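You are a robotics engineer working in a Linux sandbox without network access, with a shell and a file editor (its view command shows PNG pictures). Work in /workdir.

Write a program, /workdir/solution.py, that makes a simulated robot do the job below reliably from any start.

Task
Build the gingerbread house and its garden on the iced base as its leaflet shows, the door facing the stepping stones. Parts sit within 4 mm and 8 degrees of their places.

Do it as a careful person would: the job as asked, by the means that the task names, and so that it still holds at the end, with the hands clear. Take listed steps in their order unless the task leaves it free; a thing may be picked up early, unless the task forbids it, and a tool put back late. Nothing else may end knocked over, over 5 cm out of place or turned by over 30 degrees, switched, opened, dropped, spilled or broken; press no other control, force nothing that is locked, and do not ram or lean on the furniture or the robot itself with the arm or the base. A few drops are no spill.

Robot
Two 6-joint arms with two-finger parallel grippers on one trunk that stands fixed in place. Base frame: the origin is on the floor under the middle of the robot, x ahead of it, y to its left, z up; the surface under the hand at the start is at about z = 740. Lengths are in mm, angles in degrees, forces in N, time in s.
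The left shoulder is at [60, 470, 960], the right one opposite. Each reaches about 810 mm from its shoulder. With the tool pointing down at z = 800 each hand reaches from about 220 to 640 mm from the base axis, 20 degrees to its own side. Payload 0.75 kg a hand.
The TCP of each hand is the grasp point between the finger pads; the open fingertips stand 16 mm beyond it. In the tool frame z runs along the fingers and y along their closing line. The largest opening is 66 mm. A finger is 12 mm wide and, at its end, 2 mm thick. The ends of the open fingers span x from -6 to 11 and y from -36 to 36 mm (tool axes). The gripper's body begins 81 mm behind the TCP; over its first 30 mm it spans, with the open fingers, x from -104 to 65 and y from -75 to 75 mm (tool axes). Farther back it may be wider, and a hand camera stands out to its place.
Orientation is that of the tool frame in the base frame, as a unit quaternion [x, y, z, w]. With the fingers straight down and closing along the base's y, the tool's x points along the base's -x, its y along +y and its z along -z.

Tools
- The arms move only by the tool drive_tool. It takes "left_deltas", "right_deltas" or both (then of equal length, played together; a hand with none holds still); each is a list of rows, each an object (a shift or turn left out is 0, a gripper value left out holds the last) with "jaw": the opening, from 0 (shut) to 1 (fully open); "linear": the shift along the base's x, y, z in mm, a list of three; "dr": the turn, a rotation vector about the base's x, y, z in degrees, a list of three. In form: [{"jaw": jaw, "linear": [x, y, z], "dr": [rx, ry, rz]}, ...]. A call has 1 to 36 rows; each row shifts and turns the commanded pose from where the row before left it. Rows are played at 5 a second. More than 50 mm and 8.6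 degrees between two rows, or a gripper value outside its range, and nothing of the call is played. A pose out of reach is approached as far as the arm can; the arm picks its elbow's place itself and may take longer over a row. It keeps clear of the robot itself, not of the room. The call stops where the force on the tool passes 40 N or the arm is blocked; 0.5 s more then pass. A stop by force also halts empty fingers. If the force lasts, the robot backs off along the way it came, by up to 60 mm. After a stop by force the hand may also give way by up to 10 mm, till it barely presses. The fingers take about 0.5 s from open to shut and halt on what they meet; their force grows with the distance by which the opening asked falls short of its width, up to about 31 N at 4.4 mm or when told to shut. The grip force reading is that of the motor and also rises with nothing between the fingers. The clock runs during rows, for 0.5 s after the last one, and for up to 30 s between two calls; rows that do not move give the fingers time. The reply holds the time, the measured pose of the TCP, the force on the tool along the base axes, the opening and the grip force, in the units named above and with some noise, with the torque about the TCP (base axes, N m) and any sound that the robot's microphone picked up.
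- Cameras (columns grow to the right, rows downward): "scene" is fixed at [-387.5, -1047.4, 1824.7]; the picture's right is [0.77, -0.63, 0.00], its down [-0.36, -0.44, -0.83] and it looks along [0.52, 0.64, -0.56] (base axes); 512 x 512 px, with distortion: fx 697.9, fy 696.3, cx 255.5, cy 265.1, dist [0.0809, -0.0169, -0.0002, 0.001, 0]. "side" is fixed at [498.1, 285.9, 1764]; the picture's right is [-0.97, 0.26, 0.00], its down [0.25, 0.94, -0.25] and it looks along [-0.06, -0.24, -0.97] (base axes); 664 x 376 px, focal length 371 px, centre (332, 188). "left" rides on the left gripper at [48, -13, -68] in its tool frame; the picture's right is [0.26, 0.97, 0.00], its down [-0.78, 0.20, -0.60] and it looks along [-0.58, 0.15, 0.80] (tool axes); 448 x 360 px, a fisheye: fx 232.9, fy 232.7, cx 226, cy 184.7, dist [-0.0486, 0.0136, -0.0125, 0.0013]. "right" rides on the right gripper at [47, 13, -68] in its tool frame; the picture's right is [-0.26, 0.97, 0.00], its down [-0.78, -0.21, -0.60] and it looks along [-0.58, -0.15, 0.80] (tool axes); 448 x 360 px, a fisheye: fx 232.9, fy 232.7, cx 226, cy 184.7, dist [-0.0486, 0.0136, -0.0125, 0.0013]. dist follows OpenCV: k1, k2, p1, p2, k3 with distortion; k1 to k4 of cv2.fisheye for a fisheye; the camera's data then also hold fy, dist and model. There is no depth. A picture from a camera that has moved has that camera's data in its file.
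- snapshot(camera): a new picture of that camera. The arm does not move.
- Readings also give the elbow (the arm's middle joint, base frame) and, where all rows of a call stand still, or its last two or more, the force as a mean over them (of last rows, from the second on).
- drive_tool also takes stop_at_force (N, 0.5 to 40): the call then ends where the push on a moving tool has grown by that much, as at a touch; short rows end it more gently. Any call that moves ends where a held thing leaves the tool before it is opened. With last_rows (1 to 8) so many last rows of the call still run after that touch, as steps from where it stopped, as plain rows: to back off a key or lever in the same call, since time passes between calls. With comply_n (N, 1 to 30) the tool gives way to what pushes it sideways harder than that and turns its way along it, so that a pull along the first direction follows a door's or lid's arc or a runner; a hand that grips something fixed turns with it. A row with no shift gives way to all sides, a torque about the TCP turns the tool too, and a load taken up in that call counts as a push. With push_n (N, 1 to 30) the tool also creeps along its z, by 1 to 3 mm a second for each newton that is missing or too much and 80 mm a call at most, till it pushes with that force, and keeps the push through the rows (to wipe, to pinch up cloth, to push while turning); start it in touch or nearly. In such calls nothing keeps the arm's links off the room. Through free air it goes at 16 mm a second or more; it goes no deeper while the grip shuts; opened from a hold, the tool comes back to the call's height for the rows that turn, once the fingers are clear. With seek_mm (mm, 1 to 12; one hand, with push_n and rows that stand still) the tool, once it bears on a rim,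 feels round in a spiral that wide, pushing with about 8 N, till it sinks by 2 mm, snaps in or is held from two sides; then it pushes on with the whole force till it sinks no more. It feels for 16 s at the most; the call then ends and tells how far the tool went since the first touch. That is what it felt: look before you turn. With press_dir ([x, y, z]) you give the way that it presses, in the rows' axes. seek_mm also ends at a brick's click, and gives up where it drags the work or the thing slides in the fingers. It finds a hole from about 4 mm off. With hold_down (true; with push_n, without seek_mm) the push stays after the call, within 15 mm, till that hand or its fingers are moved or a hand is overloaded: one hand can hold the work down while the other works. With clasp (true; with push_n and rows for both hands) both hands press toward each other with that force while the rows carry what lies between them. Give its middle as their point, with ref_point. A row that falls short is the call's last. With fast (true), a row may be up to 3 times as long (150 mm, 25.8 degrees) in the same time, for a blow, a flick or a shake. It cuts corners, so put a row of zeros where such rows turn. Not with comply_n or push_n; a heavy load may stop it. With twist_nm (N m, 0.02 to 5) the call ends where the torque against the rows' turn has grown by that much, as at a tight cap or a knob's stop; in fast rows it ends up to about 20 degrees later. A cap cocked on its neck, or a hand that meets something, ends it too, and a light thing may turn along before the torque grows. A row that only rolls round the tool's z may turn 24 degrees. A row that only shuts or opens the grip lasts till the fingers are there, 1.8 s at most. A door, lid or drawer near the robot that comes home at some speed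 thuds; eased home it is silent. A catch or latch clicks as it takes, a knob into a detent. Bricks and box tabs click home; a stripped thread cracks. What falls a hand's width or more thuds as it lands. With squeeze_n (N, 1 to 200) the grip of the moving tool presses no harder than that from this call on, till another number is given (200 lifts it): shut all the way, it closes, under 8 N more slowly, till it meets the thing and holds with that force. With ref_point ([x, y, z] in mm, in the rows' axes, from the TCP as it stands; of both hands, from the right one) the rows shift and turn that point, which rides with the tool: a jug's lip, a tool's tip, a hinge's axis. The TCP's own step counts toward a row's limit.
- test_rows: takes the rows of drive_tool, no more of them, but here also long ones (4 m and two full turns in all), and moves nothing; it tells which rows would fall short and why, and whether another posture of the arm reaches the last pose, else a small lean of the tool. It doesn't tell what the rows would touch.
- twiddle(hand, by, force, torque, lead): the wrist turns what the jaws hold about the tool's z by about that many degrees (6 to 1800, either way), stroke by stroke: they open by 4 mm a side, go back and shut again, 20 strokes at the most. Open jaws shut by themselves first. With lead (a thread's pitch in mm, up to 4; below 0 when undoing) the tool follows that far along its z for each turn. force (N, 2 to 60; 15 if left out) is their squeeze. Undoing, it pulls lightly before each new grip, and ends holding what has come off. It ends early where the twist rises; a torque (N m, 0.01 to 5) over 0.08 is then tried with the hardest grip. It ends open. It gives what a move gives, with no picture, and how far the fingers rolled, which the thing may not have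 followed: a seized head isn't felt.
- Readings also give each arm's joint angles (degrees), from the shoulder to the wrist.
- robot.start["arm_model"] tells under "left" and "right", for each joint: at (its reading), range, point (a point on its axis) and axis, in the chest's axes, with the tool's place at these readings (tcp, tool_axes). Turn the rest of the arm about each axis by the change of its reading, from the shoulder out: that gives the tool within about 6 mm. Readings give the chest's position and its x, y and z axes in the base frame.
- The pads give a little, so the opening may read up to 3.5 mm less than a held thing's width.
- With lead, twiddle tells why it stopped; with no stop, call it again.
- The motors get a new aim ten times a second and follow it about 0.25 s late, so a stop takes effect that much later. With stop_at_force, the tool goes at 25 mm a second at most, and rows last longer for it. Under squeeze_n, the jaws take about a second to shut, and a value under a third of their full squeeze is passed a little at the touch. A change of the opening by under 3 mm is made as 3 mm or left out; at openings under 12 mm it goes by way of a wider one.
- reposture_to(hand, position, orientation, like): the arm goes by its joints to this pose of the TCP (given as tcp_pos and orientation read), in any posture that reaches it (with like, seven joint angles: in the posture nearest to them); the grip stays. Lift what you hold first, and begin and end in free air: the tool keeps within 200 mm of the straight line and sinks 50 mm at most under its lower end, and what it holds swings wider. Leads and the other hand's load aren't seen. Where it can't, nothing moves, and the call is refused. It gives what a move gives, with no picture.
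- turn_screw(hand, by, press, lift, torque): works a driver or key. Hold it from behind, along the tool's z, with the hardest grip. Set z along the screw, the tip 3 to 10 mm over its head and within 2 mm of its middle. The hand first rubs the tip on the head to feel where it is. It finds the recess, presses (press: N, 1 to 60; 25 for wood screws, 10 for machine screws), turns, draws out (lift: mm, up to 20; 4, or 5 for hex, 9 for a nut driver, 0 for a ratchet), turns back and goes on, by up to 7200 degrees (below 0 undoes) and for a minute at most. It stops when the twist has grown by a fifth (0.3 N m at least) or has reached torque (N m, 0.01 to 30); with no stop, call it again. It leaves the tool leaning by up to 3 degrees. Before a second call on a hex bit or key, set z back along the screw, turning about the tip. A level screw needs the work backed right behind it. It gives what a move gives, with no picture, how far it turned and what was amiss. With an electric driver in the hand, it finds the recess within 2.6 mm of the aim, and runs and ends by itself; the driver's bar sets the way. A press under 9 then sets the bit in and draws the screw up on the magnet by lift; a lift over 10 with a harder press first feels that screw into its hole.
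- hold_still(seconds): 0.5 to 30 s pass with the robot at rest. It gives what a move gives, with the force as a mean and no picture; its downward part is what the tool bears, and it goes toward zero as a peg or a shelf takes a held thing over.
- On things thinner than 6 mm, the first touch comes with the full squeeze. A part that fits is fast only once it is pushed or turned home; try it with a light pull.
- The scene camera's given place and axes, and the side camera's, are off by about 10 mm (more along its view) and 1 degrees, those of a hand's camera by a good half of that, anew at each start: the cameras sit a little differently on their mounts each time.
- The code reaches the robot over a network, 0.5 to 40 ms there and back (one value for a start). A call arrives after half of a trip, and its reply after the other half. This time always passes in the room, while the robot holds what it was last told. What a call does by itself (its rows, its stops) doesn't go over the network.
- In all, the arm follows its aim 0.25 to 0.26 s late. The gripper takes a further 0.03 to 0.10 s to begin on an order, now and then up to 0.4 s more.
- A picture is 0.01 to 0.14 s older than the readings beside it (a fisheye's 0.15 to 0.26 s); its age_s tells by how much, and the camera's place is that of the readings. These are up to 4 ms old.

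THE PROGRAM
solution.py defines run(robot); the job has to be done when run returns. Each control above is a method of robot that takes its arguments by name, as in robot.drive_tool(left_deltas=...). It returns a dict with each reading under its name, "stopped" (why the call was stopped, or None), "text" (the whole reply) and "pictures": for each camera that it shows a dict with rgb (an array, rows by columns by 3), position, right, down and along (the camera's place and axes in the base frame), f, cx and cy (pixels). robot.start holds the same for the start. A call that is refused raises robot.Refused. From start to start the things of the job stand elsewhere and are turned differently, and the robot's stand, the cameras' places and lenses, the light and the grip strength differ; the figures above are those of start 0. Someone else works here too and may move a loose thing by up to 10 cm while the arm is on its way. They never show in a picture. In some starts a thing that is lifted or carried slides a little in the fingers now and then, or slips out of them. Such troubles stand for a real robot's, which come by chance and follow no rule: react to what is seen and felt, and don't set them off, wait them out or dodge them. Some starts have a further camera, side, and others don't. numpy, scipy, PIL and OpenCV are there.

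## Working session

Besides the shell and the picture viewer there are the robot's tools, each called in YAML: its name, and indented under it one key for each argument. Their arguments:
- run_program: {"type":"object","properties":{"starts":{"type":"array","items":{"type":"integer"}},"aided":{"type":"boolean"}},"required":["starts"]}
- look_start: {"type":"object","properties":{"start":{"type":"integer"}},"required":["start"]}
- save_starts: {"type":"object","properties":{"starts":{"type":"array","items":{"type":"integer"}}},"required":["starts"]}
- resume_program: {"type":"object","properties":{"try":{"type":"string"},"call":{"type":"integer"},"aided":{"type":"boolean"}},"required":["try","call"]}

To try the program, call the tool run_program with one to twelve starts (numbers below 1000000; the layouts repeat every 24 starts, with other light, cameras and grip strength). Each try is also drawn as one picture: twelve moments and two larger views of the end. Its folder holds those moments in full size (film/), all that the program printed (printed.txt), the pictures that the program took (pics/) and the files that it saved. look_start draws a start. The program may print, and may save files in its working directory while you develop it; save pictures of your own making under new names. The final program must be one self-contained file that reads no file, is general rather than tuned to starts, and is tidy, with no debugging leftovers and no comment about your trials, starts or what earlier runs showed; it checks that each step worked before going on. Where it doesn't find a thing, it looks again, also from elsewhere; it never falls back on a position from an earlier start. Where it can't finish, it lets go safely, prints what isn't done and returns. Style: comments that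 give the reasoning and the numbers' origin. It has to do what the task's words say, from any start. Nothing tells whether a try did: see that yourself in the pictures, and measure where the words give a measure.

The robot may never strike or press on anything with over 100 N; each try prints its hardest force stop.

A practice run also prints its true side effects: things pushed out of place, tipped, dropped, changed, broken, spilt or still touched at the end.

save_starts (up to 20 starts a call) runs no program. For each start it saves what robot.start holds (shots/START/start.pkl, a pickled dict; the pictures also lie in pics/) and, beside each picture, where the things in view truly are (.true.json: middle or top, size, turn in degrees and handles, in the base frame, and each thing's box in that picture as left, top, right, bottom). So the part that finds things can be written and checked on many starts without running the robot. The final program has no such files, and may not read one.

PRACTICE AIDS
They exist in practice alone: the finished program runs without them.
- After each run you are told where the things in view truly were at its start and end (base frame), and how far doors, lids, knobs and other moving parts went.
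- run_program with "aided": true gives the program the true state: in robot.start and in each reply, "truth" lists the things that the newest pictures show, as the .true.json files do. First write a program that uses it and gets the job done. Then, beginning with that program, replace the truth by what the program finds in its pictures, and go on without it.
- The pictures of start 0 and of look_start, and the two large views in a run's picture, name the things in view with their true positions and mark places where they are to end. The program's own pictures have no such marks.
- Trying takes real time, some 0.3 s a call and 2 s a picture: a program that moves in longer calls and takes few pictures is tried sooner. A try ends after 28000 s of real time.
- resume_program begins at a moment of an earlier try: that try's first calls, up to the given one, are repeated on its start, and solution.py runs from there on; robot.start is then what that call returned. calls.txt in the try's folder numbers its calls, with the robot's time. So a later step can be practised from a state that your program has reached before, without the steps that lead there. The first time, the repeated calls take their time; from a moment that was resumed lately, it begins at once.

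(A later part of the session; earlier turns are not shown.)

```bash
cd /workdir && ls && wc -l src/*.py
```

```text
build.py
pics
runs
shots
solution.py
src
src_v1
start0
tmp
   124 src/a_maths.py
    72 src/b_kin.py
   203 src/c_shapes.py
   145 src/d_edges.py
   301 src/e_vision.py
   155 src/f_arm.py
   184 src/g_bench.py
    58 src/h_calibrate.py
   218 src/i_survey.py
    84 src/j_grasps.py
   322 src/k_plan.py
   214 src/l_handle.py
   198 src/m_build.py
  2278 total
 CAL.pkl world is shifted (-4,-3,-.6) from truth (gauge), otherwise the constant-offset model holds globally.
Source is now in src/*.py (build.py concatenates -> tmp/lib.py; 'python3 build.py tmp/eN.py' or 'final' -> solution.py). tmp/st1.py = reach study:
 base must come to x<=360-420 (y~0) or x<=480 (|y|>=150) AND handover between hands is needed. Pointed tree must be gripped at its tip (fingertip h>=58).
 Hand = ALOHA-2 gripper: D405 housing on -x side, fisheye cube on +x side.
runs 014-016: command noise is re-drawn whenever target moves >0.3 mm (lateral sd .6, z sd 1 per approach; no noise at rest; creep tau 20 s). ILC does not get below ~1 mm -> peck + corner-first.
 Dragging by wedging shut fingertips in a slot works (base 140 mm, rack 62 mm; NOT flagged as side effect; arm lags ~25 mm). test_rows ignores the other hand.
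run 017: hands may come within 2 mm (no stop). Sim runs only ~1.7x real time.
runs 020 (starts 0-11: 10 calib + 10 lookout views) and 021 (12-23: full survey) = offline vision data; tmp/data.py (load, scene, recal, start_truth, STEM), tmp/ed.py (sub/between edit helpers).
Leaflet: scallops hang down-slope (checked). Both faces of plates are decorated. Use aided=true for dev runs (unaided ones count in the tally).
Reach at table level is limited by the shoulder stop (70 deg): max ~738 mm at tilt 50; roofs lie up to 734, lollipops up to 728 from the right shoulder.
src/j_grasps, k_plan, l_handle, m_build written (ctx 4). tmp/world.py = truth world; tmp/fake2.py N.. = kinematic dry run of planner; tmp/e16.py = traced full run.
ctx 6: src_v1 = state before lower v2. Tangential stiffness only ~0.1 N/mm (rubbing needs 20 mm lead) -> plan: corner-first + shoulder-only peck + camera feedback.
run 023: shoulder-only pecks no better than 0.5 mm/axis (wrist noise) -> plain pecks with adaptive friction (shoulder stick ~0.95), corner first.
```

```bash
cd /workdir && cat src/a_maths.py src/b_kin.py src/c_shapes.py
```

```text
"""Build the gingerbread house and its garden on the iced base, in the leaflet's order.

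Units are mm, degrees and N. A pose is a 4x4 matrix; most helpers take whole stacks of them.
"""
import contextlib
import heapq
import itertools

import cv2
import numpy as np
from scipy.optimize import least_squares
from scipy.spatial.transform import Rotation

TABLE = 740.0   # height of the table top, from the task
X, Y, Z = np.eye(3)


class Trouble(Exception):
    """A step did not work out; the caller looks again and tries anew."""


# ---------------------------------------------------------------------------------------------
# Poses
# ---------------------------------------------------------------------------------------------

def shift(x=0.0, y=0.0, z=0.0):
    x, y, z = np.broadcast_arrays(x, y, z)
    pose = np.tile(np.eye(4), x.shape + (1, 1))
    pose[..., :3, 3] = np.stack([x, y, z], -1)
    return pose


def turn(axis, angle):
    """Rotation about axis 0, 1 or 2 (x, y or z)."""
    angle = np.radians(angle)
    pose = np.tile(np.eye(4), np.shape(angle) + (1, 1))
    i, j = (axis + 1) % 3, (axis + 2) % 3
    pose[..., i, i] = pose[..., j, j] = np.cos(angle)
    pose[..., j, i] = np.sin(angle)
    pose[..., i, j] = -np.sin(angle)
    return pose


def flat(x, y, yaw, z=TABLE):
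    return shift(x, y, z) @ turn(2, yaw)


def inverse(pose):
    out = np.array(pose)
    out[..., :3, :3] = np.swapaxes(pose[..., :3, :3], -1, -2)
    out[..., :3, 3] = -np.einsum('...ij,...j->...i', out[..., :3, :3], pose[..., :3, 3])
    return out


def apply(pose, points):
    """Points (n, 3) carried by one pose or by each pose of a stack; a single point works too."""
    points = np.asarray(points, float)
    if points.ndim == 1:
        return pose[..., :3, :3] @ points + pose[..., :3, 3]
    return points @ np.swapaxes(pose[..., :3, :3], -1, -2) + pose[..., None, :3, 3]


def nudge(step):
    """The pose for a shift step[:3] and a rotation vector step[3:]."""
    pose = shift(*step[:3])
    pose[:3, :3] = cv2.Rodrigues(np.radians(np.array(step[3:], float)))[0]
    return pose


def difference(a, b):
    """Shift and rotation vector, in the outer frame's axes, that lead from pose a to pose b."""
    rotation = Rotation.from_matrix(b[:3, :3] @ a[:3, :3].T).as_rotvec(degrees=True)
    return np.r_[b[:3, 3] - a[:3, 3], rotation]


def moved(pose, step):
    """The pose shifted by step[:3] and turned about its own origin by step[3:] (outer axes)."""
    out = np.array(pose)
    out[..., :3, 3] += step[:3]
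    if len(step) > 3:
        out[..., :3, :3] = nudge(step)[:3, :3] @ pose[..., :3, :3]
    return out


def raised(pose, height):
    return moved(pose, height * Z)


def norm(v):
    return np.linalg.norm(v, axis=-1)


def unit(v):
    return v / np.maximum(norm(v), 1e-9)[..., None]


def angle_between(a, b):
    return np.degrees(np.arccos(np.clip((unit(a) * unit(b)).sum(-1), -1, 1)))


def heading(v):
    return np.degrees(np.arctan2(v[..., 1], v[..., 0]))


def yaw_of(pose):
    return heading(pose[..., :3, 0])


def wrap(angle):
    return (angle + 180.0) % 360.0 - 180.0


def grid(*axes):
    """All combinations of the axes' values, as one flat array per axis."""
    return [a.ravel() for a in np.meshgrid(*axes, indexing='ij')]


def span(low, high, step):
    return np.arange(low, high + step / 2, step)


def aim(bearing, tilt=0.0, roll=0.0):
    """Tool orientation: fingers `tilt` off straight down, pointing out along `bearing`."""
    return turn(2, bearing) @ turn(1, 180.0 - np.asarray(tilt)) @ turn(2, roll)


# ---------------------------------------------------------------------------------------------
# Kinematics (link lengths and joint ranges as robot.start["arm_model"] gives them)
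# ---------------------------------------------------------------------------------------------

UPPER_ARM = np.array([59.55, 0.0, 300.0])
FOREARM, HAND = 300.0, 199.74
# The ranges less what a reading can be off the true angle. The wrist stays bent by 7 degrees or
# more: straight, it is singular and the two rolls would whirl.
JOINT_LOW = np.array([-100.0, -75.0, 14.0, -150.0, 7.0, -168.0])
JOINT_HIGH = np.array([170.0, 69.4, 170.0, 150.0, 120.0, 168.0])


class Chain:
    """One arm's joints: waist, shoulder, elbow, forearm roll, wrist bend, tool roll."""

    def __init__(self, name):
        self.sign = 1.0 if name == 'right' else -1.0
        self.shoulder = np.array([60.0, -470.0 * self.sign, 960.0])

    def links(self, q):
        """The frame after each joint, and last the tool's."""
        q = np.moveaxis(np.asarray(q, float), -1, 0)
        frames = [shift(*self.shoulder) @ turn(2, self.sign * q[0])]
        for step in (turn(1, q[1]), shift(*UPPER_ARM) @ turn(1, q[2]),
                     shift(z=FOREARM) @ turn(2, self.sign * q[3]), turn(1, q[4]),
                     turn(2, self.sign * q[5]), shift(z=HAND)):
            frames.append(frames[-1] @ step)
        return frames

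    def forward(self, q):
        return self.links(q)[-1]

    def jacobian(self, q, point=None):
        """Shift (mm) of a point on the tool and turn (degrees), per degree of each joint."""
        frames = self.links(q)
        point = frames[-1][:3, 3] if point is None else point
        axes = np.array([f[:3, k] * (self.sign if k == 2 else 1.0)
                         for f, k in zip(frames, (2, 1, 1, 2, 1, 2))])
        levers = point - np.array([f[:3, 3] for f in frames[:6]])
        return np.vstack([np.radians(np.cross(axes, levers)).T, axes.T])

    def solve(self, pose):
        """Joint angles (elbow up) for tool poses; beyond reach the elbow comes out straight."""
        wrist = pose[..., :3, 3] - HAND * pose[..., :3, 2] - self.shoulder
        upper, far = norm(UPPER_ARM), norm(wrist)
        crank = np.degrees(np.arctan2(UPPER_ARM[0], UPPER_ARM[2]))

        def corner(a, b, opposite):
            cosine = (a * a + b * b - opposite * opposite) / (2 * a * b)
            return np.degrees(np.arccos(np.clip(cosine, -1, 1)))

        waist = heading(wrist)
        shoulder = angle_between(wrist, Z) - corner(upper, far, FOREARM) - crank
        elbow = 180.0 - corner(upper, FOREARM, far) + crank
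        rest = inverse(turn(2, waist) @ turn(1, shoulder + elbow)) @ pose
        return np.stack([self.sign * waist, shoulder, elbow, self.sign * heading(rest[..., :3, 2]),
                         angle_between(rest[..., :3, 2], Z),
                         self.sign * np.degrees(np.arctan2(rest[..., 2, 1], -rest[..., 2, 0]))], -1)

    def lifted(self, pose, height):
        """A pose that much higher, and drawn in toward the shoulder as far as reach demands."""
        inward = unit((self.shoulder - pose[:3, 3]) * [1, 1, 0])
        tries = np.array([moved(pose, height * Z + d * inward) for d in (0, 15, 30, 60, 100)])
        q = self.solve(tries[np.argmax(self.slack(tries) > 0)])
        return self.forward(np.clip(q, JOINT_LOW, JOINT_HIGH))

    def slack(self, pose):
        """Degrees left to the nearest joint limit; below 0 the pose is out of reach."""
        q = self.solve(pose)
        return np.minimum(q - JOINT_LOW - [0, 0, 6, 0, 0, 0], JOINT_HIGH - q).min(-1)


# ---------------------------------------------------------------------------------------------
# The kit's shapes, measured on close-up pictures of its parts
# ---------------------------------------------------------------------------------------------

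class Solid:
    """An outline in x and z, either `thick` along y or else spun about z; its origin is `at`."""
    CELL, RIM = 0.5, 60.0   # the distance map's cell size and how far it extends past the outline

    def __init__(self, half, thick=None, at=(0, 0, 0)):
        half = np.array(half, float)
        self.half, self.thick, self.at = half, thick, np.array(at, float)
        self.outline = np.vstack([half, [p * [-1, 1] for p in half[::-1] if p[0] > 0]])
        self.low, high = self.outline.min(0) - self.RIM, self.outline.max(0) + self.RIM
        inside = np.zeros(np.ceil((high - self.low) / self.CELL).astype(int)[::-1], np.uint8)
        corners = np.round((self.outline - self.low) / self.CELL * 16).astype(np.int32)
        cv2.fillPoly(inside, [corners], 1, shift=4)
        outward, inward = (cv2.distanceTransform(m, cv2.DIST_L2, 5) for m in (1 - inside, inside))
        self.map = (outward - np.maximum(inward - 1, 0)) * self.CELL
        width, bottom, top = half[:, 0].max(), half[:, 1].min(), half[:, 1].max()
        self.centre = self.at + (bottom + top) / 2 * Z
        self.size = np.array([width, thick / 2 if thick else width, (top - bottom) / 2])

    def planar(self, x, z):
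        """Distance from the outline, negative inside; never more than about RIM."""
        rows, columns = self.map.shape
        i = np.clip((z - self.low[1]) / self.CELL + 0.5, 0, rows - 1).astype(np.intp)
        j = np.clip((x - self.low[0]) / self.CELL + 0.5, 0, columns - 1).astype(np.intp)
        return self.map[i, j]

    def distance(self, p):
        p = p - self.at
        if self.thick is None:
            return self.planar(np.hypot(p[..., 0], p[..., 1]), p[..., 2])
        a, b = self.planar(p[..., 0], p[..., 2]), np.abs(p[..., 1]) - self.thick / 2
        return np.hypot(np.maximum(a, 0), np.maximum(b, 0)) + np.minimum(np.maximum(a, b), 0)


def box(x, y, z, at=(0, 0, 0)):
    return Solid([(x / 2, 0), (x / 2, z)], y, at)


# Each kind is a list of solids in one frame: z up, the origin in the middle of its underside
# (a lollipop's in its ball, the candy stick's halfway along).
BALL, BALL_RADIUS = 51.5, 11.5   # a lollipop's ball: height of its middle over the stick's end
KNOB = -6 * X
SOLIDS = {
    'wall': [Solid([(54, 0), (54, 60), (45.6, 60), (44.1, 57), (44.1, 32), (35.9, 32), (35.9, 57),
                    (34.4, 60)], 7)],
    'window gable': [Solid([(36.4, 0), (37.9, 3), (37.9, 23.3), (46.1, 23.3), (46.1, 3), (47.6, 0),
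                            (55.5, 0), (55.5, 20), (59.5, 34), (66.7, 42), (62.8, 45.8),
                            (56, 42.6), (0, 90)], 7)],
    'footed tree': [Solid([(15, 0), (15, 9), (26, 9), (15.5, 31), (20.3, 31), (11, 49.5),
                           (15, 49.5), (8.5, 66), (3.6, 53), (3.6, 38)], 6)],
    'pointed tree': [Solid([(3.6, 29.5), (3.6, 3), (5.1, 0), (26, 0), (15.5, 22), (20.3, 22),
                            (11, 40.5), (15, 40.5), (0, 74)], 6)],
    'fence': [Solid([(25, 0), (25, 32), (19.35, 38), (13.7, 32), (13.7, 21), (5.65, 21),
                     (5.65, 32), (0, 38)], 6)],
    # A roof's plate, the pad under it that fits between the gables, and the meringue on top.
    'roof': [box(73, 120, 5.5, 3 * Z), box(50, 69, 3),
             Solid([(9.4, 8), (9.6, 20), (6.6, 25.3), (0, 31)], at=KNOB)],
    'candy stick': [Solid([(4.5, -55), (4.5, 55)])],
    'lollipop': [Solid([(1.2, -BALL), (2.3, 1.5 - BALL)] + [
        (BALL_RADIUS * np.sin(a), -BALL_RADIUS * np.cos(a)) for a in np.linspace(0.2, np.pi, 16)])],
    'stem': [Solid([(3.6, 0), (3.6, 9), (8.6, 9), (9.3, 14), (6.3, 33), (3.8, 33), (3.8, 40),
                    (2.3, 42.6)])],
    'cap': [Solid([(14.5, 0), (13.6, 5), (9, 13)])],
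    'base': [box(268, 200, 2), box(256, 188, 18)],
    'rack': [box(277, 198, 16)],
    'block': [box(80, 190, 20)],
    'leaflet': [Solid([(125, 0), (0, 270)], 420)],   # an A3 card that leans back on its stand
}
SOLIDS['door gable'] = [Solid([(0, 39), (6.3, 37.3), (10.8, 32.8), (12.5, 26.5), (12.5, 0)]
                              + [tuple(p) for p in SOLIDS['window gable'][0].half], 7)]
PLATES = ('wall', 'window gable', 'door gable', 'footed tree', 'pointed tree', 'fence')
HOLDERS = ('base', 'rack', 'block')

# The base: x toward the trees, -y toward the fences. Slots (x, y, size in x and y) and holes
# (x, y, radius) are 9 mm deep and leave a part 0.6 mm of play to each side.
BASE_TOP, SLOT_DEPTH = 18.0, 9.0
SLOTS = [(-77, 28, 8.2, 109.3), (7, 28, 8.2, 109.3), (90, 57, 31.3, 7.2), (90, -18, 31.3, 7.2),
         (-95, -81, 51.3, 7.2), (30, -81, 51.3, 7.2), (92, -81, 51.3, 7.2)]
HOLES = [(-85, -52, 2.8), (2, -52, 2.8), (43, -47, 4.4)]
STONES = [(-35, -30, 6.1), (-39, -46, 6.1), (-32, -62, 6.1), (-35, -80, 6.1)]
SUNK = BASE_TOP - SLOT_DEPTH
PITCH = 40.2   # of the gables' slopes
# A roof lies on the slopes with its eave in the gables' hooks, scallops hanging down.
ROOF_SEAT = shift(56, 0, BASE_TOP + 42.6) @ turn(1, PITCH) @ shift(-36.5, 0, -3)

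# The leaflet, picture by picture: what goes where on the base. The order within a picture is free.
LEAFLET = [
    [('wall', flat(x, 28, 90, SUNK)) for x in (-77, 7)],
    [('window gable', flat(-35, 68, 0, BASE_TOP)), ('door gable', flat(-35, -12, 0, BASE_TOP))],
    [('roof', flat(-35, 28, yaw, 0) @ ROOF_SEAT) for yaw in (0, 180)],
    [('candy stick', shift(-35, 28, BASE_TOP + 97) @ turn(0, 90))],
    [('footed tree', flat(90, y, 0, SUNK)) for y in (57, -18)],
    [('pointed tree', flat(90, y, 90, BASE_TOP)) for y in (57, -18)],
    [('stem', shift(43, -47, SUNK))] + [('lollipop', shift(x, -52, SUNK + BALL)) for x in (-85, 2)],
    [('cap', shift(43, -47, SUNK + 33))],
    [('fence', flat(x, -81, 0, SUNK)) for x in (-95, 30, 92)],
]
PARTS = sum(LEAFLET, [])

# The ways in which a loose part lies on a level top, as its pose over that top.
RESTS = {kind: [shift(z=SOLIDS[kind][0].thick / 2) @ turn(0, 90)] for kind in PLATES}
RESTS.update({'roof': [shift()], 'candy stick': [shift(z=4.5) @ turn(0, 90)],
              'lollipop': [shift(z=BALL_RADIUS) @ turn(0, 79.4)],
              'stem': [shift(), shift(z=9.2) @ turn(0, 99) @ shift(z=-14)],
              'cap': [shift(), shift(z=13) @ turn(0, 180)]})


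class Thing:
    """Something on the table or in a hand."""

    def __init__(self, kind, pose):
        self.kind, self.pose = kind, pose
        self.seat = None   # once built in: its pose on the base
        self.lost = False   # it is not at its pose any more
        solids = SOLIDS[kind]
        low = np.min([solid.centre - solid.size for solid in solids], axis=0)
        high = np.max([solid.centre + solid.size for solid in solids], axis=0)
        self.middle, self.size = (low + high) / 2, (high - low) / 2

    @property
    def centre(self):
        return apply(self.pose, self.middle)

    def distance(self, points, within=55.0):
        """From the surface, negative inside; past `within` the bounding box stands in for it."""
        local = (points - self.pose[:3, 3]) @ self.pose[:3, :3]
        out = norm(np.maximum(np.abs(local - self.middle) - self.size, 0))
        near = out < within
        out[near] = np.min([solid.distance(local[near]) for solid in SOLIDS[self.kind]], axis=0)
        return out


# ---------------------------------------------------------------------------------------------
# The hand as a cloud of balls (x, y, z, radius in the tool frame)
# ---------------------------------------------------------------------------------------------

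TIP_X, TIP_Z, TIP_HALF = 3.3, 15.5, 5.4   # middle and half width of a fingertip's edge


def finger_balls():
    """A finger is a wedge that widens by 0.3 and thickens by 0.36 mm for each mm from its tip."""
    balls = []
    for depth in (1, 3, 6, 10, 14, 19, 25, 32, 40, 50, 60, 72, 85):
        grown = min(depth, 68)
        radius, half = 1 + 0.14 * grown, TIP_HALF + 0.3 * grown
        for x in np.linspace(radius - half, half - radius, 4):
            balls.append((TIP_X - 0.03 * grown + x, 0.08 * grown + radius, TIP_Z - depth, radius))
    return np.array(balls)


FINGER = finger_balls()
BODY = np.array([(0, y, -97, 21) for y in span(-57, 57, 19)]                     # rail
                + [(0, 0, z, 34) for z in (-125, -160, -195)]                    # motor, wrist
                + [(-45, 0, -122, 20), (-80, -6, -116, 26), (-80, 6, -116, 26)]  # housing
                + [(50, y, -73, 14) for y in (-13, 13)] + [(35, 0, -95, 16)])    # camera


HAND_BALLS = np.vstack([FINGER, FINGER * [1, -1, 1, 1], BODY])
OPEN = 66.0   # the largest opening


def hand_balls(gap):
    """The balls at one opening, or at each of many."""
    sides = np.repeat([0.5, -0.5, 0], [len(FINGER), len(FINGER), len(BODY)])
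    return HAND_BALLS + np.multiply.outer(gap, np.outer(sides, [0, 1, 0, 0]))


def carried(pose, balls):
    points = apply(pose, balls[..., :3])
    return np.concatenate([points, np.broadcast_to(balls[..., 3:], points.shape[:-1] + (1,))], -1)


def part_balls(solid):
    """Balls along a solid's rim, or along its axis if it is round."""
    if solid.thick is None:
        heights = np.linspace(solid.half[0, 1], solid.half[-1, 1], 14)[1:-1]
        return np.c_[0 * heights, 0 * heights, heights, np.interp(heights, *solid.half.T[::-1])]
    points, normals = along(np.vstack([solid.outline, solid.outline[:1]]), 14)
    radius = min(solid.size)
    if solid.size[2] == radius:   # a slab that lies flat
        x, y = grid(*(np.linspace(radius - s, s - radius, 6) for s in solid.size[:2]))
        return np.c_[x, y, 0 * x + radius, 0 * x + radius]
    return np.insert(points - radius * normals, [1, 2], [0, radius], axis=1)


def along(corners, step):
    """Points along an open, anticlockwise 2D polyline, each with its outward normal."""
    points, normals = [], []
    for a, b in zip(corners[:-1], corners[1:]):
        count = max(1, round(norm(b - a) / step))
        points += [a + (b - a) * (k + 0.5) / count for k in range(count)]
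        normals += [unit(b - a)[::-1] * [1, -1]] * count
    return np.array(points), np.array(normals)


FOREARM_BALLS = np.array([(0, 0, z, 38.0) for z in span(0, 300, 37.5)])
PART_BALLS = {kind: np.vstack([part_balls(solid) + [*solid.at, 0] for solid in solids])
              for kind, solids in SOLIDS.items()}
```

```bash
cd /workdir && cat src/d_edges.py src/e_vision.py
```

```text
# ---------------------------------------------------------------------------------------------
# The edges by which each kind shows in a picture
# ---------------------------------------------------------------------------------------------
# An edge sample is a row of ten numbers: a point, two unit vectors and a bevel. On a solid the
# vectors are the normals of the faces that meet there, and the sample shows where the camera sees
# just one of them. With PAINTED for its bevel it lies on a face: the vectors are that face's
# normal and the way out of the coloured patch.
PAINTED = -1.0


def samples(points, first, second, bevel=0.0):
    points, first, second = (a.reshape(-1, 3) for a in np.broadcast_arrays(points, first, second))
    return np.c_[points, first, second, np.full(len(points), bevel)]


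def placed(pose, edges):
    first, second = (edges[:, k:k + 3] @ pose[:3, :3].T for k in (3, 6))
    return np.c_[apply(pose, edges[:, :3]), first, second, edges[:, 9]]


def solid_edges(solid, step=3.5, bevel=0.0):
    if solid.thick:
        loop = np.vstack([solid.outline, solid.outline[:1]])
        points, normals = (np.insert(a, 1, 0, axis=1) for a in along(loop, step))
        corners, sides = np.insert(solid.outline, 1, 0, axis=1), along(loop, 1e6)[1]
        sides = np.insert(sides, 1, 0, axis=1)
        return np.vstack([row for side in (Y, -Y) for row in (
            samples(points + side * solid.thick / 2, normals, side, bevel),
            samples(corners + side * solid.thick / 5, sides, np.roll(sides, 1, axis=0)))])

    def spun(flat_points, offset=0.0):
        return apply(turn(2, span(0, 345, 15) + offset), np.insert(flat_points, 1, 0, axis=1))

    points, normals = along(solid.half, step)
    sides = np.vstack([[0, -1], along(solid.half, 1e6)[1], [0, 1]])
    rims = solid.half[:, 0] > 2
    return np.vstack([samples(spun(points), spun(normals, -7.5), spun(normals, 7.5)),
                      samples(*(spun(a[rims]) for a in (solid.half, sides[:-1], sides[1:])))])


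def opening_edges(corners, height, step):
    """The rim of a slot, hole or stone in a level face whose colour lies outside it."""
    points, normals = along(np.vstack([corners, corners[:1]]), step)
    return samples(np.insert(points, 2, height, axis=1), Z, -np.insert(normals, 2, 0, axis=1), PAINTED)


def slot_edges(x, y, length, width, height):
    corners = np.array([(1, -1), (1, 1), (-1, 1), (-1, -1)]) * [length / 2, width / 2] + [x, y]
    return opening_edges(corners, height, 4.0 if max(length, width) < 60 else 7.0)


def hole_edges(x, y, radius, height):
    corners = apply(turn(2, span(0, 324, 36)), X * radius / np.cos(np.radians(18)))[:, :2]
    return opening_edges(corners + [x, y], height, 1e6)


def top_edges(solid, step):
    edges = solid_edges(solid, step)
    return edges[edges[:, 2] > solid.half[:, 1].max() - 0.1]


def roof_edges():
    """The plate, the meringue, and four rows of six arcs of icing that bulge toward the eave."""
    plate, _, knob = SOLIDS['roof']
    row, arc, phase = grid(span(-27.8, 20.2, 16), 18.33 * span(-2.5, 2.5, 1),
                           (-0.35, -0.12, 0.12, 0.35))
    points = np.c_[row + 9.6 * np.cos(np.pi * phase), arc + 18.33 * phase, 0 * row + 8.8]
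    out = unit(np.c_[0 * row + 18.33, 9.6 * np.pi * np.sin(np.pi * phase), 0 * row])
    icing = np.vstack([samples(points + 1.3 * side * out, Z, side * out, PAINTED)
                       for side in (1, -1)] + [placed(shift(*KNOB), solid_edges(knob, 4.4))])
    return {'ginger': placed(shift(*plate.at), solid_edges(plate, 7, 0.6)),
            'sugar': icing[knob.distance(icing[:, :3] + 0.5 * icing[:, 3:6]) > -0.2]}


def lollipop_edges():
    edges = solid_edges(SOLIDS['lollipop'][0])
    on_ball = edges[:, 2] > 1 - BALL_RADIUS
    return {'orange': edges[on_ball], 'sugar': edges[~on_ball]}


def on_both_faces(points, out, relief):
    points, out = (np.insert(a, 1, 0, axis=1) for a in (points, out))
    return np.vstack([samples(points + relief * side, side, out, PAINTED) for side in (Y, -Y)])


def dot_edges(height=62.0, radius=5.5, relief=3.7):
    """The round sweet on a gable, whose colour tells the two gables apart."""
    out = apply(turn(2, span(0, 345, 15)), X)[:, :2]
    return on_both_faces(radius * out + [0, height], out, relief)


def icing_edges(lines, half=1.0, relief=3.5):
    """Lines of icing, 2 mm wide, on a wall or gable; each stands for its mirror image too."""
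    points, out = (np.vstack(a) for a in zip(*(along(np.array(line, float), 7) for line in lines)))
    points, out = (np.vstack([a, (a * [-1, 1])[points[:, 0] > 0]]) for a in (points, out))
    return np.vstack([on_both_faces(points + half * side * out, side * out, relief)
                      for side in (1, -1)])


def window(x, z, half):
    """The bars of a window, each in two halves; those left of the part's middle are left out."""
    rows = [[(x + k * half, z + j * half) for k in (-1, 0, 1) if x + k * half >= 0]
            for j in (-1, 0, 1)]
    return rows + list(zip(*rows))


def leaflet_edges():
    """The card's foot and the lower half of its two sides."""
    face, slant = unit(np.array([-270.0, 0, 125])), unit(np.array([125.0, 0, 270]))
    sides = [samples(span(5, 150, 10)[:, None] * slant - 125 * X + 210 * out, face, out, PAINTED)
             for out in (Y, -Y)]
    return np.vstack([samples(span(-200, 200, 20)[:, None] * Y - 125 * X + Z, face, -slant, PAINTED),
                      *sides])


RACK_TOP, RACK_SLOTS = 16.0, span(-123, 123, 41)
EDGES = {kind: {colour: solid_edges(SOLIDS[kind][0], step, 0.6)} for kind, colour, step in (
    ('wall', 'ginger', 5), ('window gable', 'ginger', 5),
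    ('footed tree', 'green', 3.5), ('pointed tree', 'green', 3.5), ('fence', 'cocoa', 3.5),
    ('stem', 'cream', 2.5), ('cap', 'red', 2.5))}
EAVES = [(35, 53.9), (0, 82.9)]
EDGES['door gable'] = {
    'ginger': np.array([edge for edge in EDGES['window gable']['ginger'] if norm(edge[:3]) > 14]),
    'red': dot_edges(),
    'sugar': icing_edges([EAVES, [(16, 3), (16, 28), (13.6, 37.4), (7.8, 43.5), (0, 46)]])}
EDGES['window gable'].update(green=dot_edges(), sugar=icing_edges([EAVES] + window(0, 28, 12)))
EDGES['wall']['sugar'] = icing_edges(window(16, 35, 9))
EDGES['leaflet'] = {'sugar': leaflet_edges()}
EDGES['lollipop'] = lollipop_edges()
EDGES['roof'] = roof_edges()
EDGES['candy stick'] = {'red': np.vstack([   # bands of 10 mm, red and white by turns
    solid_edges(Solid([(4.5, z - 5), (4.5, z + 5)])) for z in span(-50, 50, 20)])}
EDGES['base'] = {'white': np.vstack([top_edges(SOLIDS['base'][1], 12)]
                                    + [slot_edges(*slot, BASE_TOP) for slot in SLOTS]
                                    + [hole_edges(*hole, BASE_TOP) for hole in HOLES + STONES])}
EDGES['rack'] = {'wood': np.vstack([top_edges(SOLIDS['rack'][0], 14)] + [
    slot_edges(x, 0, 8.2, 186, RACK_TOP) for x in RACK_SLOTS])}
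# The block is nearly of the table's colour; its holes and the sweets on it make it stand out.
EDGES['block'] = {
    'wood': np.vstack([solid_edges(SOLIDS['block'][0], 9)] + [
        hole_edges(-18, y, radius, 20) for y, radius in ((69, 2.8), (23, 2.8), (-23, 4.4))]),
    'red': np.vstack([placed(shift(27.5, 0, 24.5) @ turn(0, 90), EDGES['candy stick']['red']),
                      placed(shift(-18, -68, 20), EDGES['cap']['red'])])}


# ---------------------------------------------------------------------------------------------
# Pictures
# ---------------------------------------------------------------------------------------------

# A colour is a list of limits (a, b, l, c): each asks that a ln(R/G) + b ln(G/B) + l ln(G/level)
# + c be positive, and is met in full at 0.5. `level` is the green of the table in that picture.
COLOURS = {
    'white': [(0, -1.3, 1.3, 0.2)],
    'sugar': [(-3, -3, 1, 1.0)],
    'wood': [(-3, -3, 0.6, 1.7), (0, 6, 0, -0.6), (5, 0, 0, 0.3), (0, 0, 1.5, 1.5)],
    'ginger': [(9, -5, 0, -1.1), (7, 0, 0, -1.8), (-2, 2, 0, 1.0)],
    'green': [(-4, 1, 0, -0.7)],
    'cocoa': [(7, -4.5, -1, -0.75), (0, 0, -2, -0.3), (6, 0, 0, -0.5)],
    'orange': [(4, 2.5, 1.2, -2.9), (-2, 3, 0, 0.3)],
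    'red': [(3, -3, 0, -0.75)],
    'cream': [(-5, -2, 0.3, 1.25), (0, 10, 0, -0.35), (8, 0, 0, 0.8), (0, 0, 2, 1.6)],
}


class View:
    """One picture of a hand camera, with the camera's pose (x right, y down, z along)."""
    FIELD = 57.0   # degrees off the axis at which the fisheye's round picture ends

    def __init__(self, picture, pose, hands):
        self.rgb, self.pose, self.hands = np.float32(picture['rgb']), pose, hands
        self.focal = np.array([picture['f'], picture['fy']])
        self.middle = np.array([picture['cx'], picture['cy']])
        self.lens = [*picture['dist'][3::-1], 1.0]
        self.balance = np.ones(3, np.float32)
        self.maps = {}

    @property
    def eye(self):
        return self.pose[:3, 3]

    def project(self, points):
        local = (points - self.eye) @ self.pose[:3, :3]
        sideways = norm(local[..., :2]) + 1e-9
        angle = np.minimum(np.arctan2(sideways, local[..., 2]), 1.3)
        scale = angle * np.polyval(self.lens, angle ** 2) / sideways
        return local[..., :2] * scale[..., None] * self.focal + self.middle

    def frames(self, points):
        """Which points fall within the picture, a few pixels from its border."""
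        pixels = self.project(points)
        return ((angle_between(points - self.eye, self.pose[:3, 2]) < self.FIELD)
                & (pixels > 4).all(-1) & (pixels < np.array(self.rgb.shape[1::-1]) - 5).all(-1))

    def shows(self, points, things=()):
        return self.frames(points) & in_sight(self.eye, points, self.hands, things)

    def tints(self):
        """ln(R/G), ln(G/B) and ln(G/level) for each pixel; the 6 keeps dark grain quiet."""
        logs = np.log(cv2.GaussianBlur(self.rgb, (0, 0), 0.6) * self.balance + 6)
        red, green, blue = np.moveaxis(logs, -1, 0)
        wooden = (green - blue > 0.25) & (red - green > 0.15) & (red - green < 0.5)
        level = np.percentile(green[wooden], 60) if wooden.mean() > 0.01 else np.log(110)
        return np.dstack([red - green, green - blue, green - level])

    def likeness(self, colour):
        """How much each pixel looks like that colour, from 0 to 1."""
        if 'tints' not in self.maps:
            self.maps['tints'] = self.tints()
        if colour not in self.maps:
            limits = np.float32(COLOURS[colour])
            worst = (self.maps['tints'] @ limits[:, :3].T + limits[:, 3]).min(-1)
            self.maps[colour] = np.clip(worst + 0.5, 0, 1)
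        return self.maps[colour]

    def slope(self, colour, blur):
        """The gradient of the blurred likeness, scaled to 1 across a clean edge."""
        smooth = cv2.GaussianBlur(self.likeness(colour), (0, 0), blur)
        return cv2.merge([cv2.Sobel(smooth, -1, k, 1 - k, ksize=1, scale=1.25 * np.hypot(blur, 1))
                          for k in (1, 0)])


def in_sight(eye, points, balls, things):
    """Which points the eye sees past the balls (the arms) and the things."""
    reach = norm(eye - points)
    way = (eye - points) / reach[:, None]
    centres = balls[:, :3] - eye
    depth = np.clip(-way @ centres.T, 0, reach[:, None])
    miss = (centres ** 2).sum(1) + depth * (depth + 2 * way @ centres.T)
    free = (miss > (balls[:, 3] + 1) ** 2).all(1)
    steps = np.r_[span(1.5, 30, 1.5), span(34, 150, 4)]   # finer than the thinnest plate
    for thing in things:
        nearest = np.clip(((thing.centre - points) * way).sum(1), 0, reach)[:, None] * way + points
        rays = np.flatnonzero(free & (norm(nearest - thing.centre) < norm(thing.size)))
        if len(rays):
            marched = points[rays, None] + way[rays, None] * steps[:, None]
            free[rays] = (thing.distance(marched, 0.5) > -0.3).all(1)
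    return free


def sample(image, pixels):
    pixels = np.float32(pixels)
    return cv2.remap(image, pixels[..., 0], pixels[..., 1], cv2.INTER_LINEAR,
                     borderMode=cv2.BORDER_REPLICATE)


def showing(edges, eye):
    """The edge samples that face an eye: their points, the ways out across them, their courses."""
    points, first, second, bevel = np.split(edges, (3, 6, 9), axis=1)
    sight = unit(eye - points)
    a, b = (first * sight).sum(1, keepdims=True), (second * sight).sum(1, keepdims=True)
    out = unit(np.sign(a) * (a * second - b * first))
    keep = np.where(bevel == PAINTED, a > 0.3, a * b < 0)[:, 0]
    cut = np.minimum(*((normal * out).sum(1, keepdims=True) for normal in (first, second)))
    points = points - np.maximum(bevel, 0) * cut * out
    return points[keep], out[keep], unit(np.cross(out, sight))[keep]


class Trace:
    """Where one colour's edges of a thing should lie in one view, and how they move with it."""

    def __init__(self, view, colour, thing, pivot, others):
        self.view, self.colour = view, colour
        eye = apply(inverse(thing.pose), view.eye)
        points, out, course = showing(EDGES[thing.kind][colour], eye)
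        points = apply(thing.pose, points)
        out, course = out @ thing.pose[:3, :3].T, course @ thing.pose[:3, :3].T
        seen = view.shows(points + 0.8 * out, [thing, *others])
        points, out, course = points[seen], out[seen], course[seen]
        self.points, self.pixels = points, view.project(points)
        self.course = unit(view.project(points + 0.1 * course) - self.pixels)
        self.out = self.course[:, ::-1] * [1, -1]
        self.out *= np.sign(((view.project(points + 0.1 * out) - self.pixels) * self.out).sum(1)
                            )[:, None]
        axes = pivot[:3, :3].T[:, None]
        levers = np.radians(np.cross(axes, points - pivot[:3, 3]))
        moves = np.concatenate([axes + 0 * points, levers])
        self.motion = (view.project(points + 0.1 * moves) - self.pixels) / 0.1   # (6, n, 2)

    def agreement(self, steps, slope):
        """For each small step of the thing, the colour's summed fall across the edges."""
        pixels = self.pixels + np.tensordot(steps, self.motion, 1)
        return -(sample(slope, pixels) * np.float32(self.out)).sum((1, 2))

    def offsets(self, reach):
        """Pixels outward to the likeliest edge on each sample's normal, and how sure each is."""
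        ticks = span(-reach - 2, reach + 2, 0.5)
        line = self.pixels[:, None] + ticks[:, None] * self.out[:, None]
        rgb = sum(sample(self.view.rgb, line + k * self.course[:, None]) for k in (-1, 0, 1)) / 3
        like = sample(self.view.likeness(self.colour), line)
        contrast = norm(rgb[:, 3:] - rgb[:, :-3])   # over 1.5 px, about the lens's blur
        contrast = (contrast[:, 1:] + contrast[:, :-1])[:, 2:-2] / 2
        inner, outer = like[:, :-8] / 2 + like[:, 1:-7] / 2, like[:, 8:] / 2 + like[:, 7:-1] / 2
        # The colour should end here; a mere change of shade within it counts for less.
        fitting = np.clip(0.25 * inner + 1.5 * (inner - outer), 0, 1)
        best = np.clip((np.sqrt(contrast) * fitting).argmax(1), 1, contrast.shape[1] - 2)
        rows = np.arange(len(best))
        for _ in range(2):   # the colours choose the edge, the contrast's peak places it
            best = np.clip(best - 1 + np.argmax([contrast[rows, best + k] for k in (-1, 0, 1)], 0),
                           1, contrast.shape[1] - 2)
        before, peak, after = (contrast[rows, best + k] for k in (-1, 0, 1))
        fraction = 0.5 * (before - after) / np.minimum(before - 2 * peak + after, -1e-6)
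        sure = fitting[rows, best] * np.clip(peak / 20 - 0.25, 0, 1) * (np.abs(fraction) <= 0.5)
        return ticks[4:-4][best] + 0.5 * np.clip(fraction, -0.5, 0.5), sure


class Fit:
    """A thing's pose, fitted to pictures from a guess.

    `spread` tells how far off the guess may be, as six deviations along and about the axes of
    `pivot`. The result has `pose`, `count` (edge samples in sight), `match` (the share of them
    that lie on a fitting edge) and `information` (what the pictures tell of the six values).
    """

    def __init__(self, kind, guess, views, spread, others=(), pivot=None):
        self.thing, self.guess, self.views, self.others = Thing(kind, guess), guess, views, others
        self.pivot = guess if pivot is None else pivot
        self.spread, self.step = np.array(spread, float), np.zeros(6)
        self.count, self.match, self.information = 0, 0.0, np.zeros((6, 6))
        self.search()
        for reach in (3.0, 2.0, 1.5):
            self.refine(reach)
        self.thing.pose = self.pose

    @property
    def pose(self):
        return self.pivot @ nudge(self.step) @ inverse(self.pivot) @ self.guess

    @property
    def doubt(self):
        return np.sqrt(np.diag(np.linalg.inv(self.information + np.diag(self.spread ** -2))))

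    def traces(self):
        self.thing.pose = self.pose
        pivot = self.pivot @ shift(*self.step[:3])
        traces = [Trace(view, colour, self.thing, pivot, self.others)
                  for view in self.views for colour in EDGES[self.thing.kind]]
        return [trace for trace in traces if len(trace.pixels)]

    def search(self):
        """Try many steps, then ever closer ones around the best, on ever sharper pictures."""
        random = np.random.default_rng(0)
        for blur, shares in ((3.0, (1.0, 0.45, 0.25)), (1.2, (0.2, 0.1, 0.05))):
            traces, best = self.traces(), np.zeros((1, 6))
            count = sum(len(trace.pixels) for trace in traces)
            if not count:
                return
            slopes = [trace.view.slope(trace.colour, blur) for trace in traces]
            for share in shares:
                size = 1200 if share == 1 else 300
                steps = np.vstack([best, best[random.integers(len(best), size=size)]
                                   + random.normal(size=(size, 6)) * self.spread * share])
                score = sum(t.agreement(steps, slope) for t, slope in zip(traces, slopes)) / count
                score -= 0.003 * (((self.step + steps) / self.spread) ** 2).sum(1)
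                best = steps[np.argsort(-score)[:12]]
            self.step = self.step + best[0]

    def refine(self, reach):
        traces = self.traces()
        self.count, self.match = sum(len(trace.pixels) for trace in traces), 0.0
        if self.count < 8:
            return
        offsets, sure = np.hstack([trace.offsets(reach) for trace in traces])
        rates = np.hstack([(trace.motion * trace.out).sum(-1) for trace in traces]).T
        prior, change = np.diag(self.spread ** -2), np.zeros(6)
        for _ in range(6):
            # Errors of neighbouring samples go together, so each counts as if good to 0.6 px.
            weights = sure / (1 + ((offsets - rates @ change) / (0.35 * reach)) ** 2) / 0.6 ** 2
            self.information = rates.T @ (rates * weights[:, None])
            change = np.linalg.solve(self.information + prior,
                                     rates.T @ (weights * offsets) - prior @ self.step)
        self.step = self.step + change
        self.match = np.mean(np.minimum(2 * sure, 1) * (np.abs(offsets - rates @ change) < 1.0))


def mosaic(views, colours, ground, others=()):
    """The likeness to each colour at a level grid of points, from the views that show it best."""
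    coarse = ground[::4, ::4]
    total, maps = 1e-12, np.zeros((len(colours), *ground.shape[:2]), np.float32)
    for view in views:
        # Near and steep views show the most, and smear upright things the least.
        weight = ((view.eye[2] - coarse[..., 2]) * 250 / norm(coarse - view.eye) ** 2) ** 8
        weight *= view.shows(coarse.reshape(-1, 3), others).reshape(weight.shape)
        weight, pixels = (cv2.warpAffine(np.float32(a), np.eye(2, 3) * 4, ground.shape[1::-1],
                                         borderMode=cv2.BORDER_REPLICATE)
                          for a in (weight, view.project(coarse)))
        total = total + weight
        maps += weight * [sample(view.likeness(colour), pixels) for colour in colours]
    return maps / total


def sweep(kind, rest, views, others=(), count=3, allowed=None):
    """Likely poses, best first, for a thing that lies as in pose `rest`, anywhere on the table.

    The views are laid onto the level of its edges and matched with those edges at every yaw.
    `allowed` tells for a grid of points where the thing's middle may be.
    """
    thing = Thing(kind, rest)
    size, rest = norm(thing.size), moved(rest, thing.centre * [-1, -1, 0])
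    cell = 3.0 if size > 90 else 2.0 if size > 60 else 1.6
    marks, is_round = {}, SOLIDS[kind][0].thick is None and abs(rest[2, 2]) > 0.99
    for colour, edges in EDGES[kind].items():
        if is_round:   # of its rims only the widest stands out from above
            edges = edges[norm(edges[:, :2]) > 0.8 * thing.size[0]]
        points, out, _ = showing(edges, apply(inverse(rest), rest[:3, 3] + [30, 20, 3000]))
        if len(points):
            marks[colour] = apply(rest, points), out @ rest[:3, :3].T
    level = np.median(np.vstack([points for points, _ in marks.values()])[:, 2])
    ground = np.stack(np.broadcast_arrays(span(150, 850, cell), span(-560, 540, cell)[:, None],
                                          level), -1)
    maps = [cv2.GaussianBlur(image, (0, 0), 0.8) for image in mosaic(views, marks, ground, others)]
    half = int(size / cell) + 6
    best, best_yaw = np.zeros(ground.shape[:2], np.float32), np.zeros(ground.shape[:2])
    for yaw in [0] if is_round else np.linspace(0, 360, int(2.6 * size / cell), endpoint=False):
        score = 0.0
        for image, (points, out) in zip(maps, marks.values()):
            stencil = np.zeros((2 * half + 1,) * 2, np.float32)
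            for cells, weight in ((-1, 1.0), (1, -0.5), (3, -0.5)):
                spots = np.int32(np.round(apply(turn(2, yaw), points / cell + cells * out))) + half
                np.add.at(stencil, (spots[:, 1], spots[:, 0]), weight / len(spots) / len(marks))
            score = score + cv2.filter2D(image, -1, stencil)
        best_yaw[score > best], best = yaw, np.maximum(best, score)
    if allowed:
        best *= allowed(ground)
    poses = []
    while len(poses) < count and best.max() > 0.04:
        row, column = np.unravel_index(best.argmax(), best.shape)
        poses.append(flat(*ground[row, column, :2], best_yaw[row, column], 0) @ rest)
        cv2.circle(best, (int(column), int(row)), int(min(size / 2, 30) / cell) + 2, 0, -1)
    return poses


def agreements(kind, poses, views, blur):
    """For poses that are turned much alike: how many edge samples the views bear out."""
    scores, middle = np.zeros(len(poses)), poses[len(poses) // 2]
    for view in views:
        for colour, edges in EDGES[kind].items():
            points, out, _ = showing(edges, apply(inverse(middle), view.eye))
            spots = apply(poses, points)
            seen = view.frames(spots)
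            if seen.any():
                pixels = view.project(spots)
                out = unit(view.project(apply(poses, points + 0.1 * out)) - pixels)
                scores -= (seen * (sample(view.slope(colour, blur), pixels) * out).sum(-1)).sum(1)
    return scores
```

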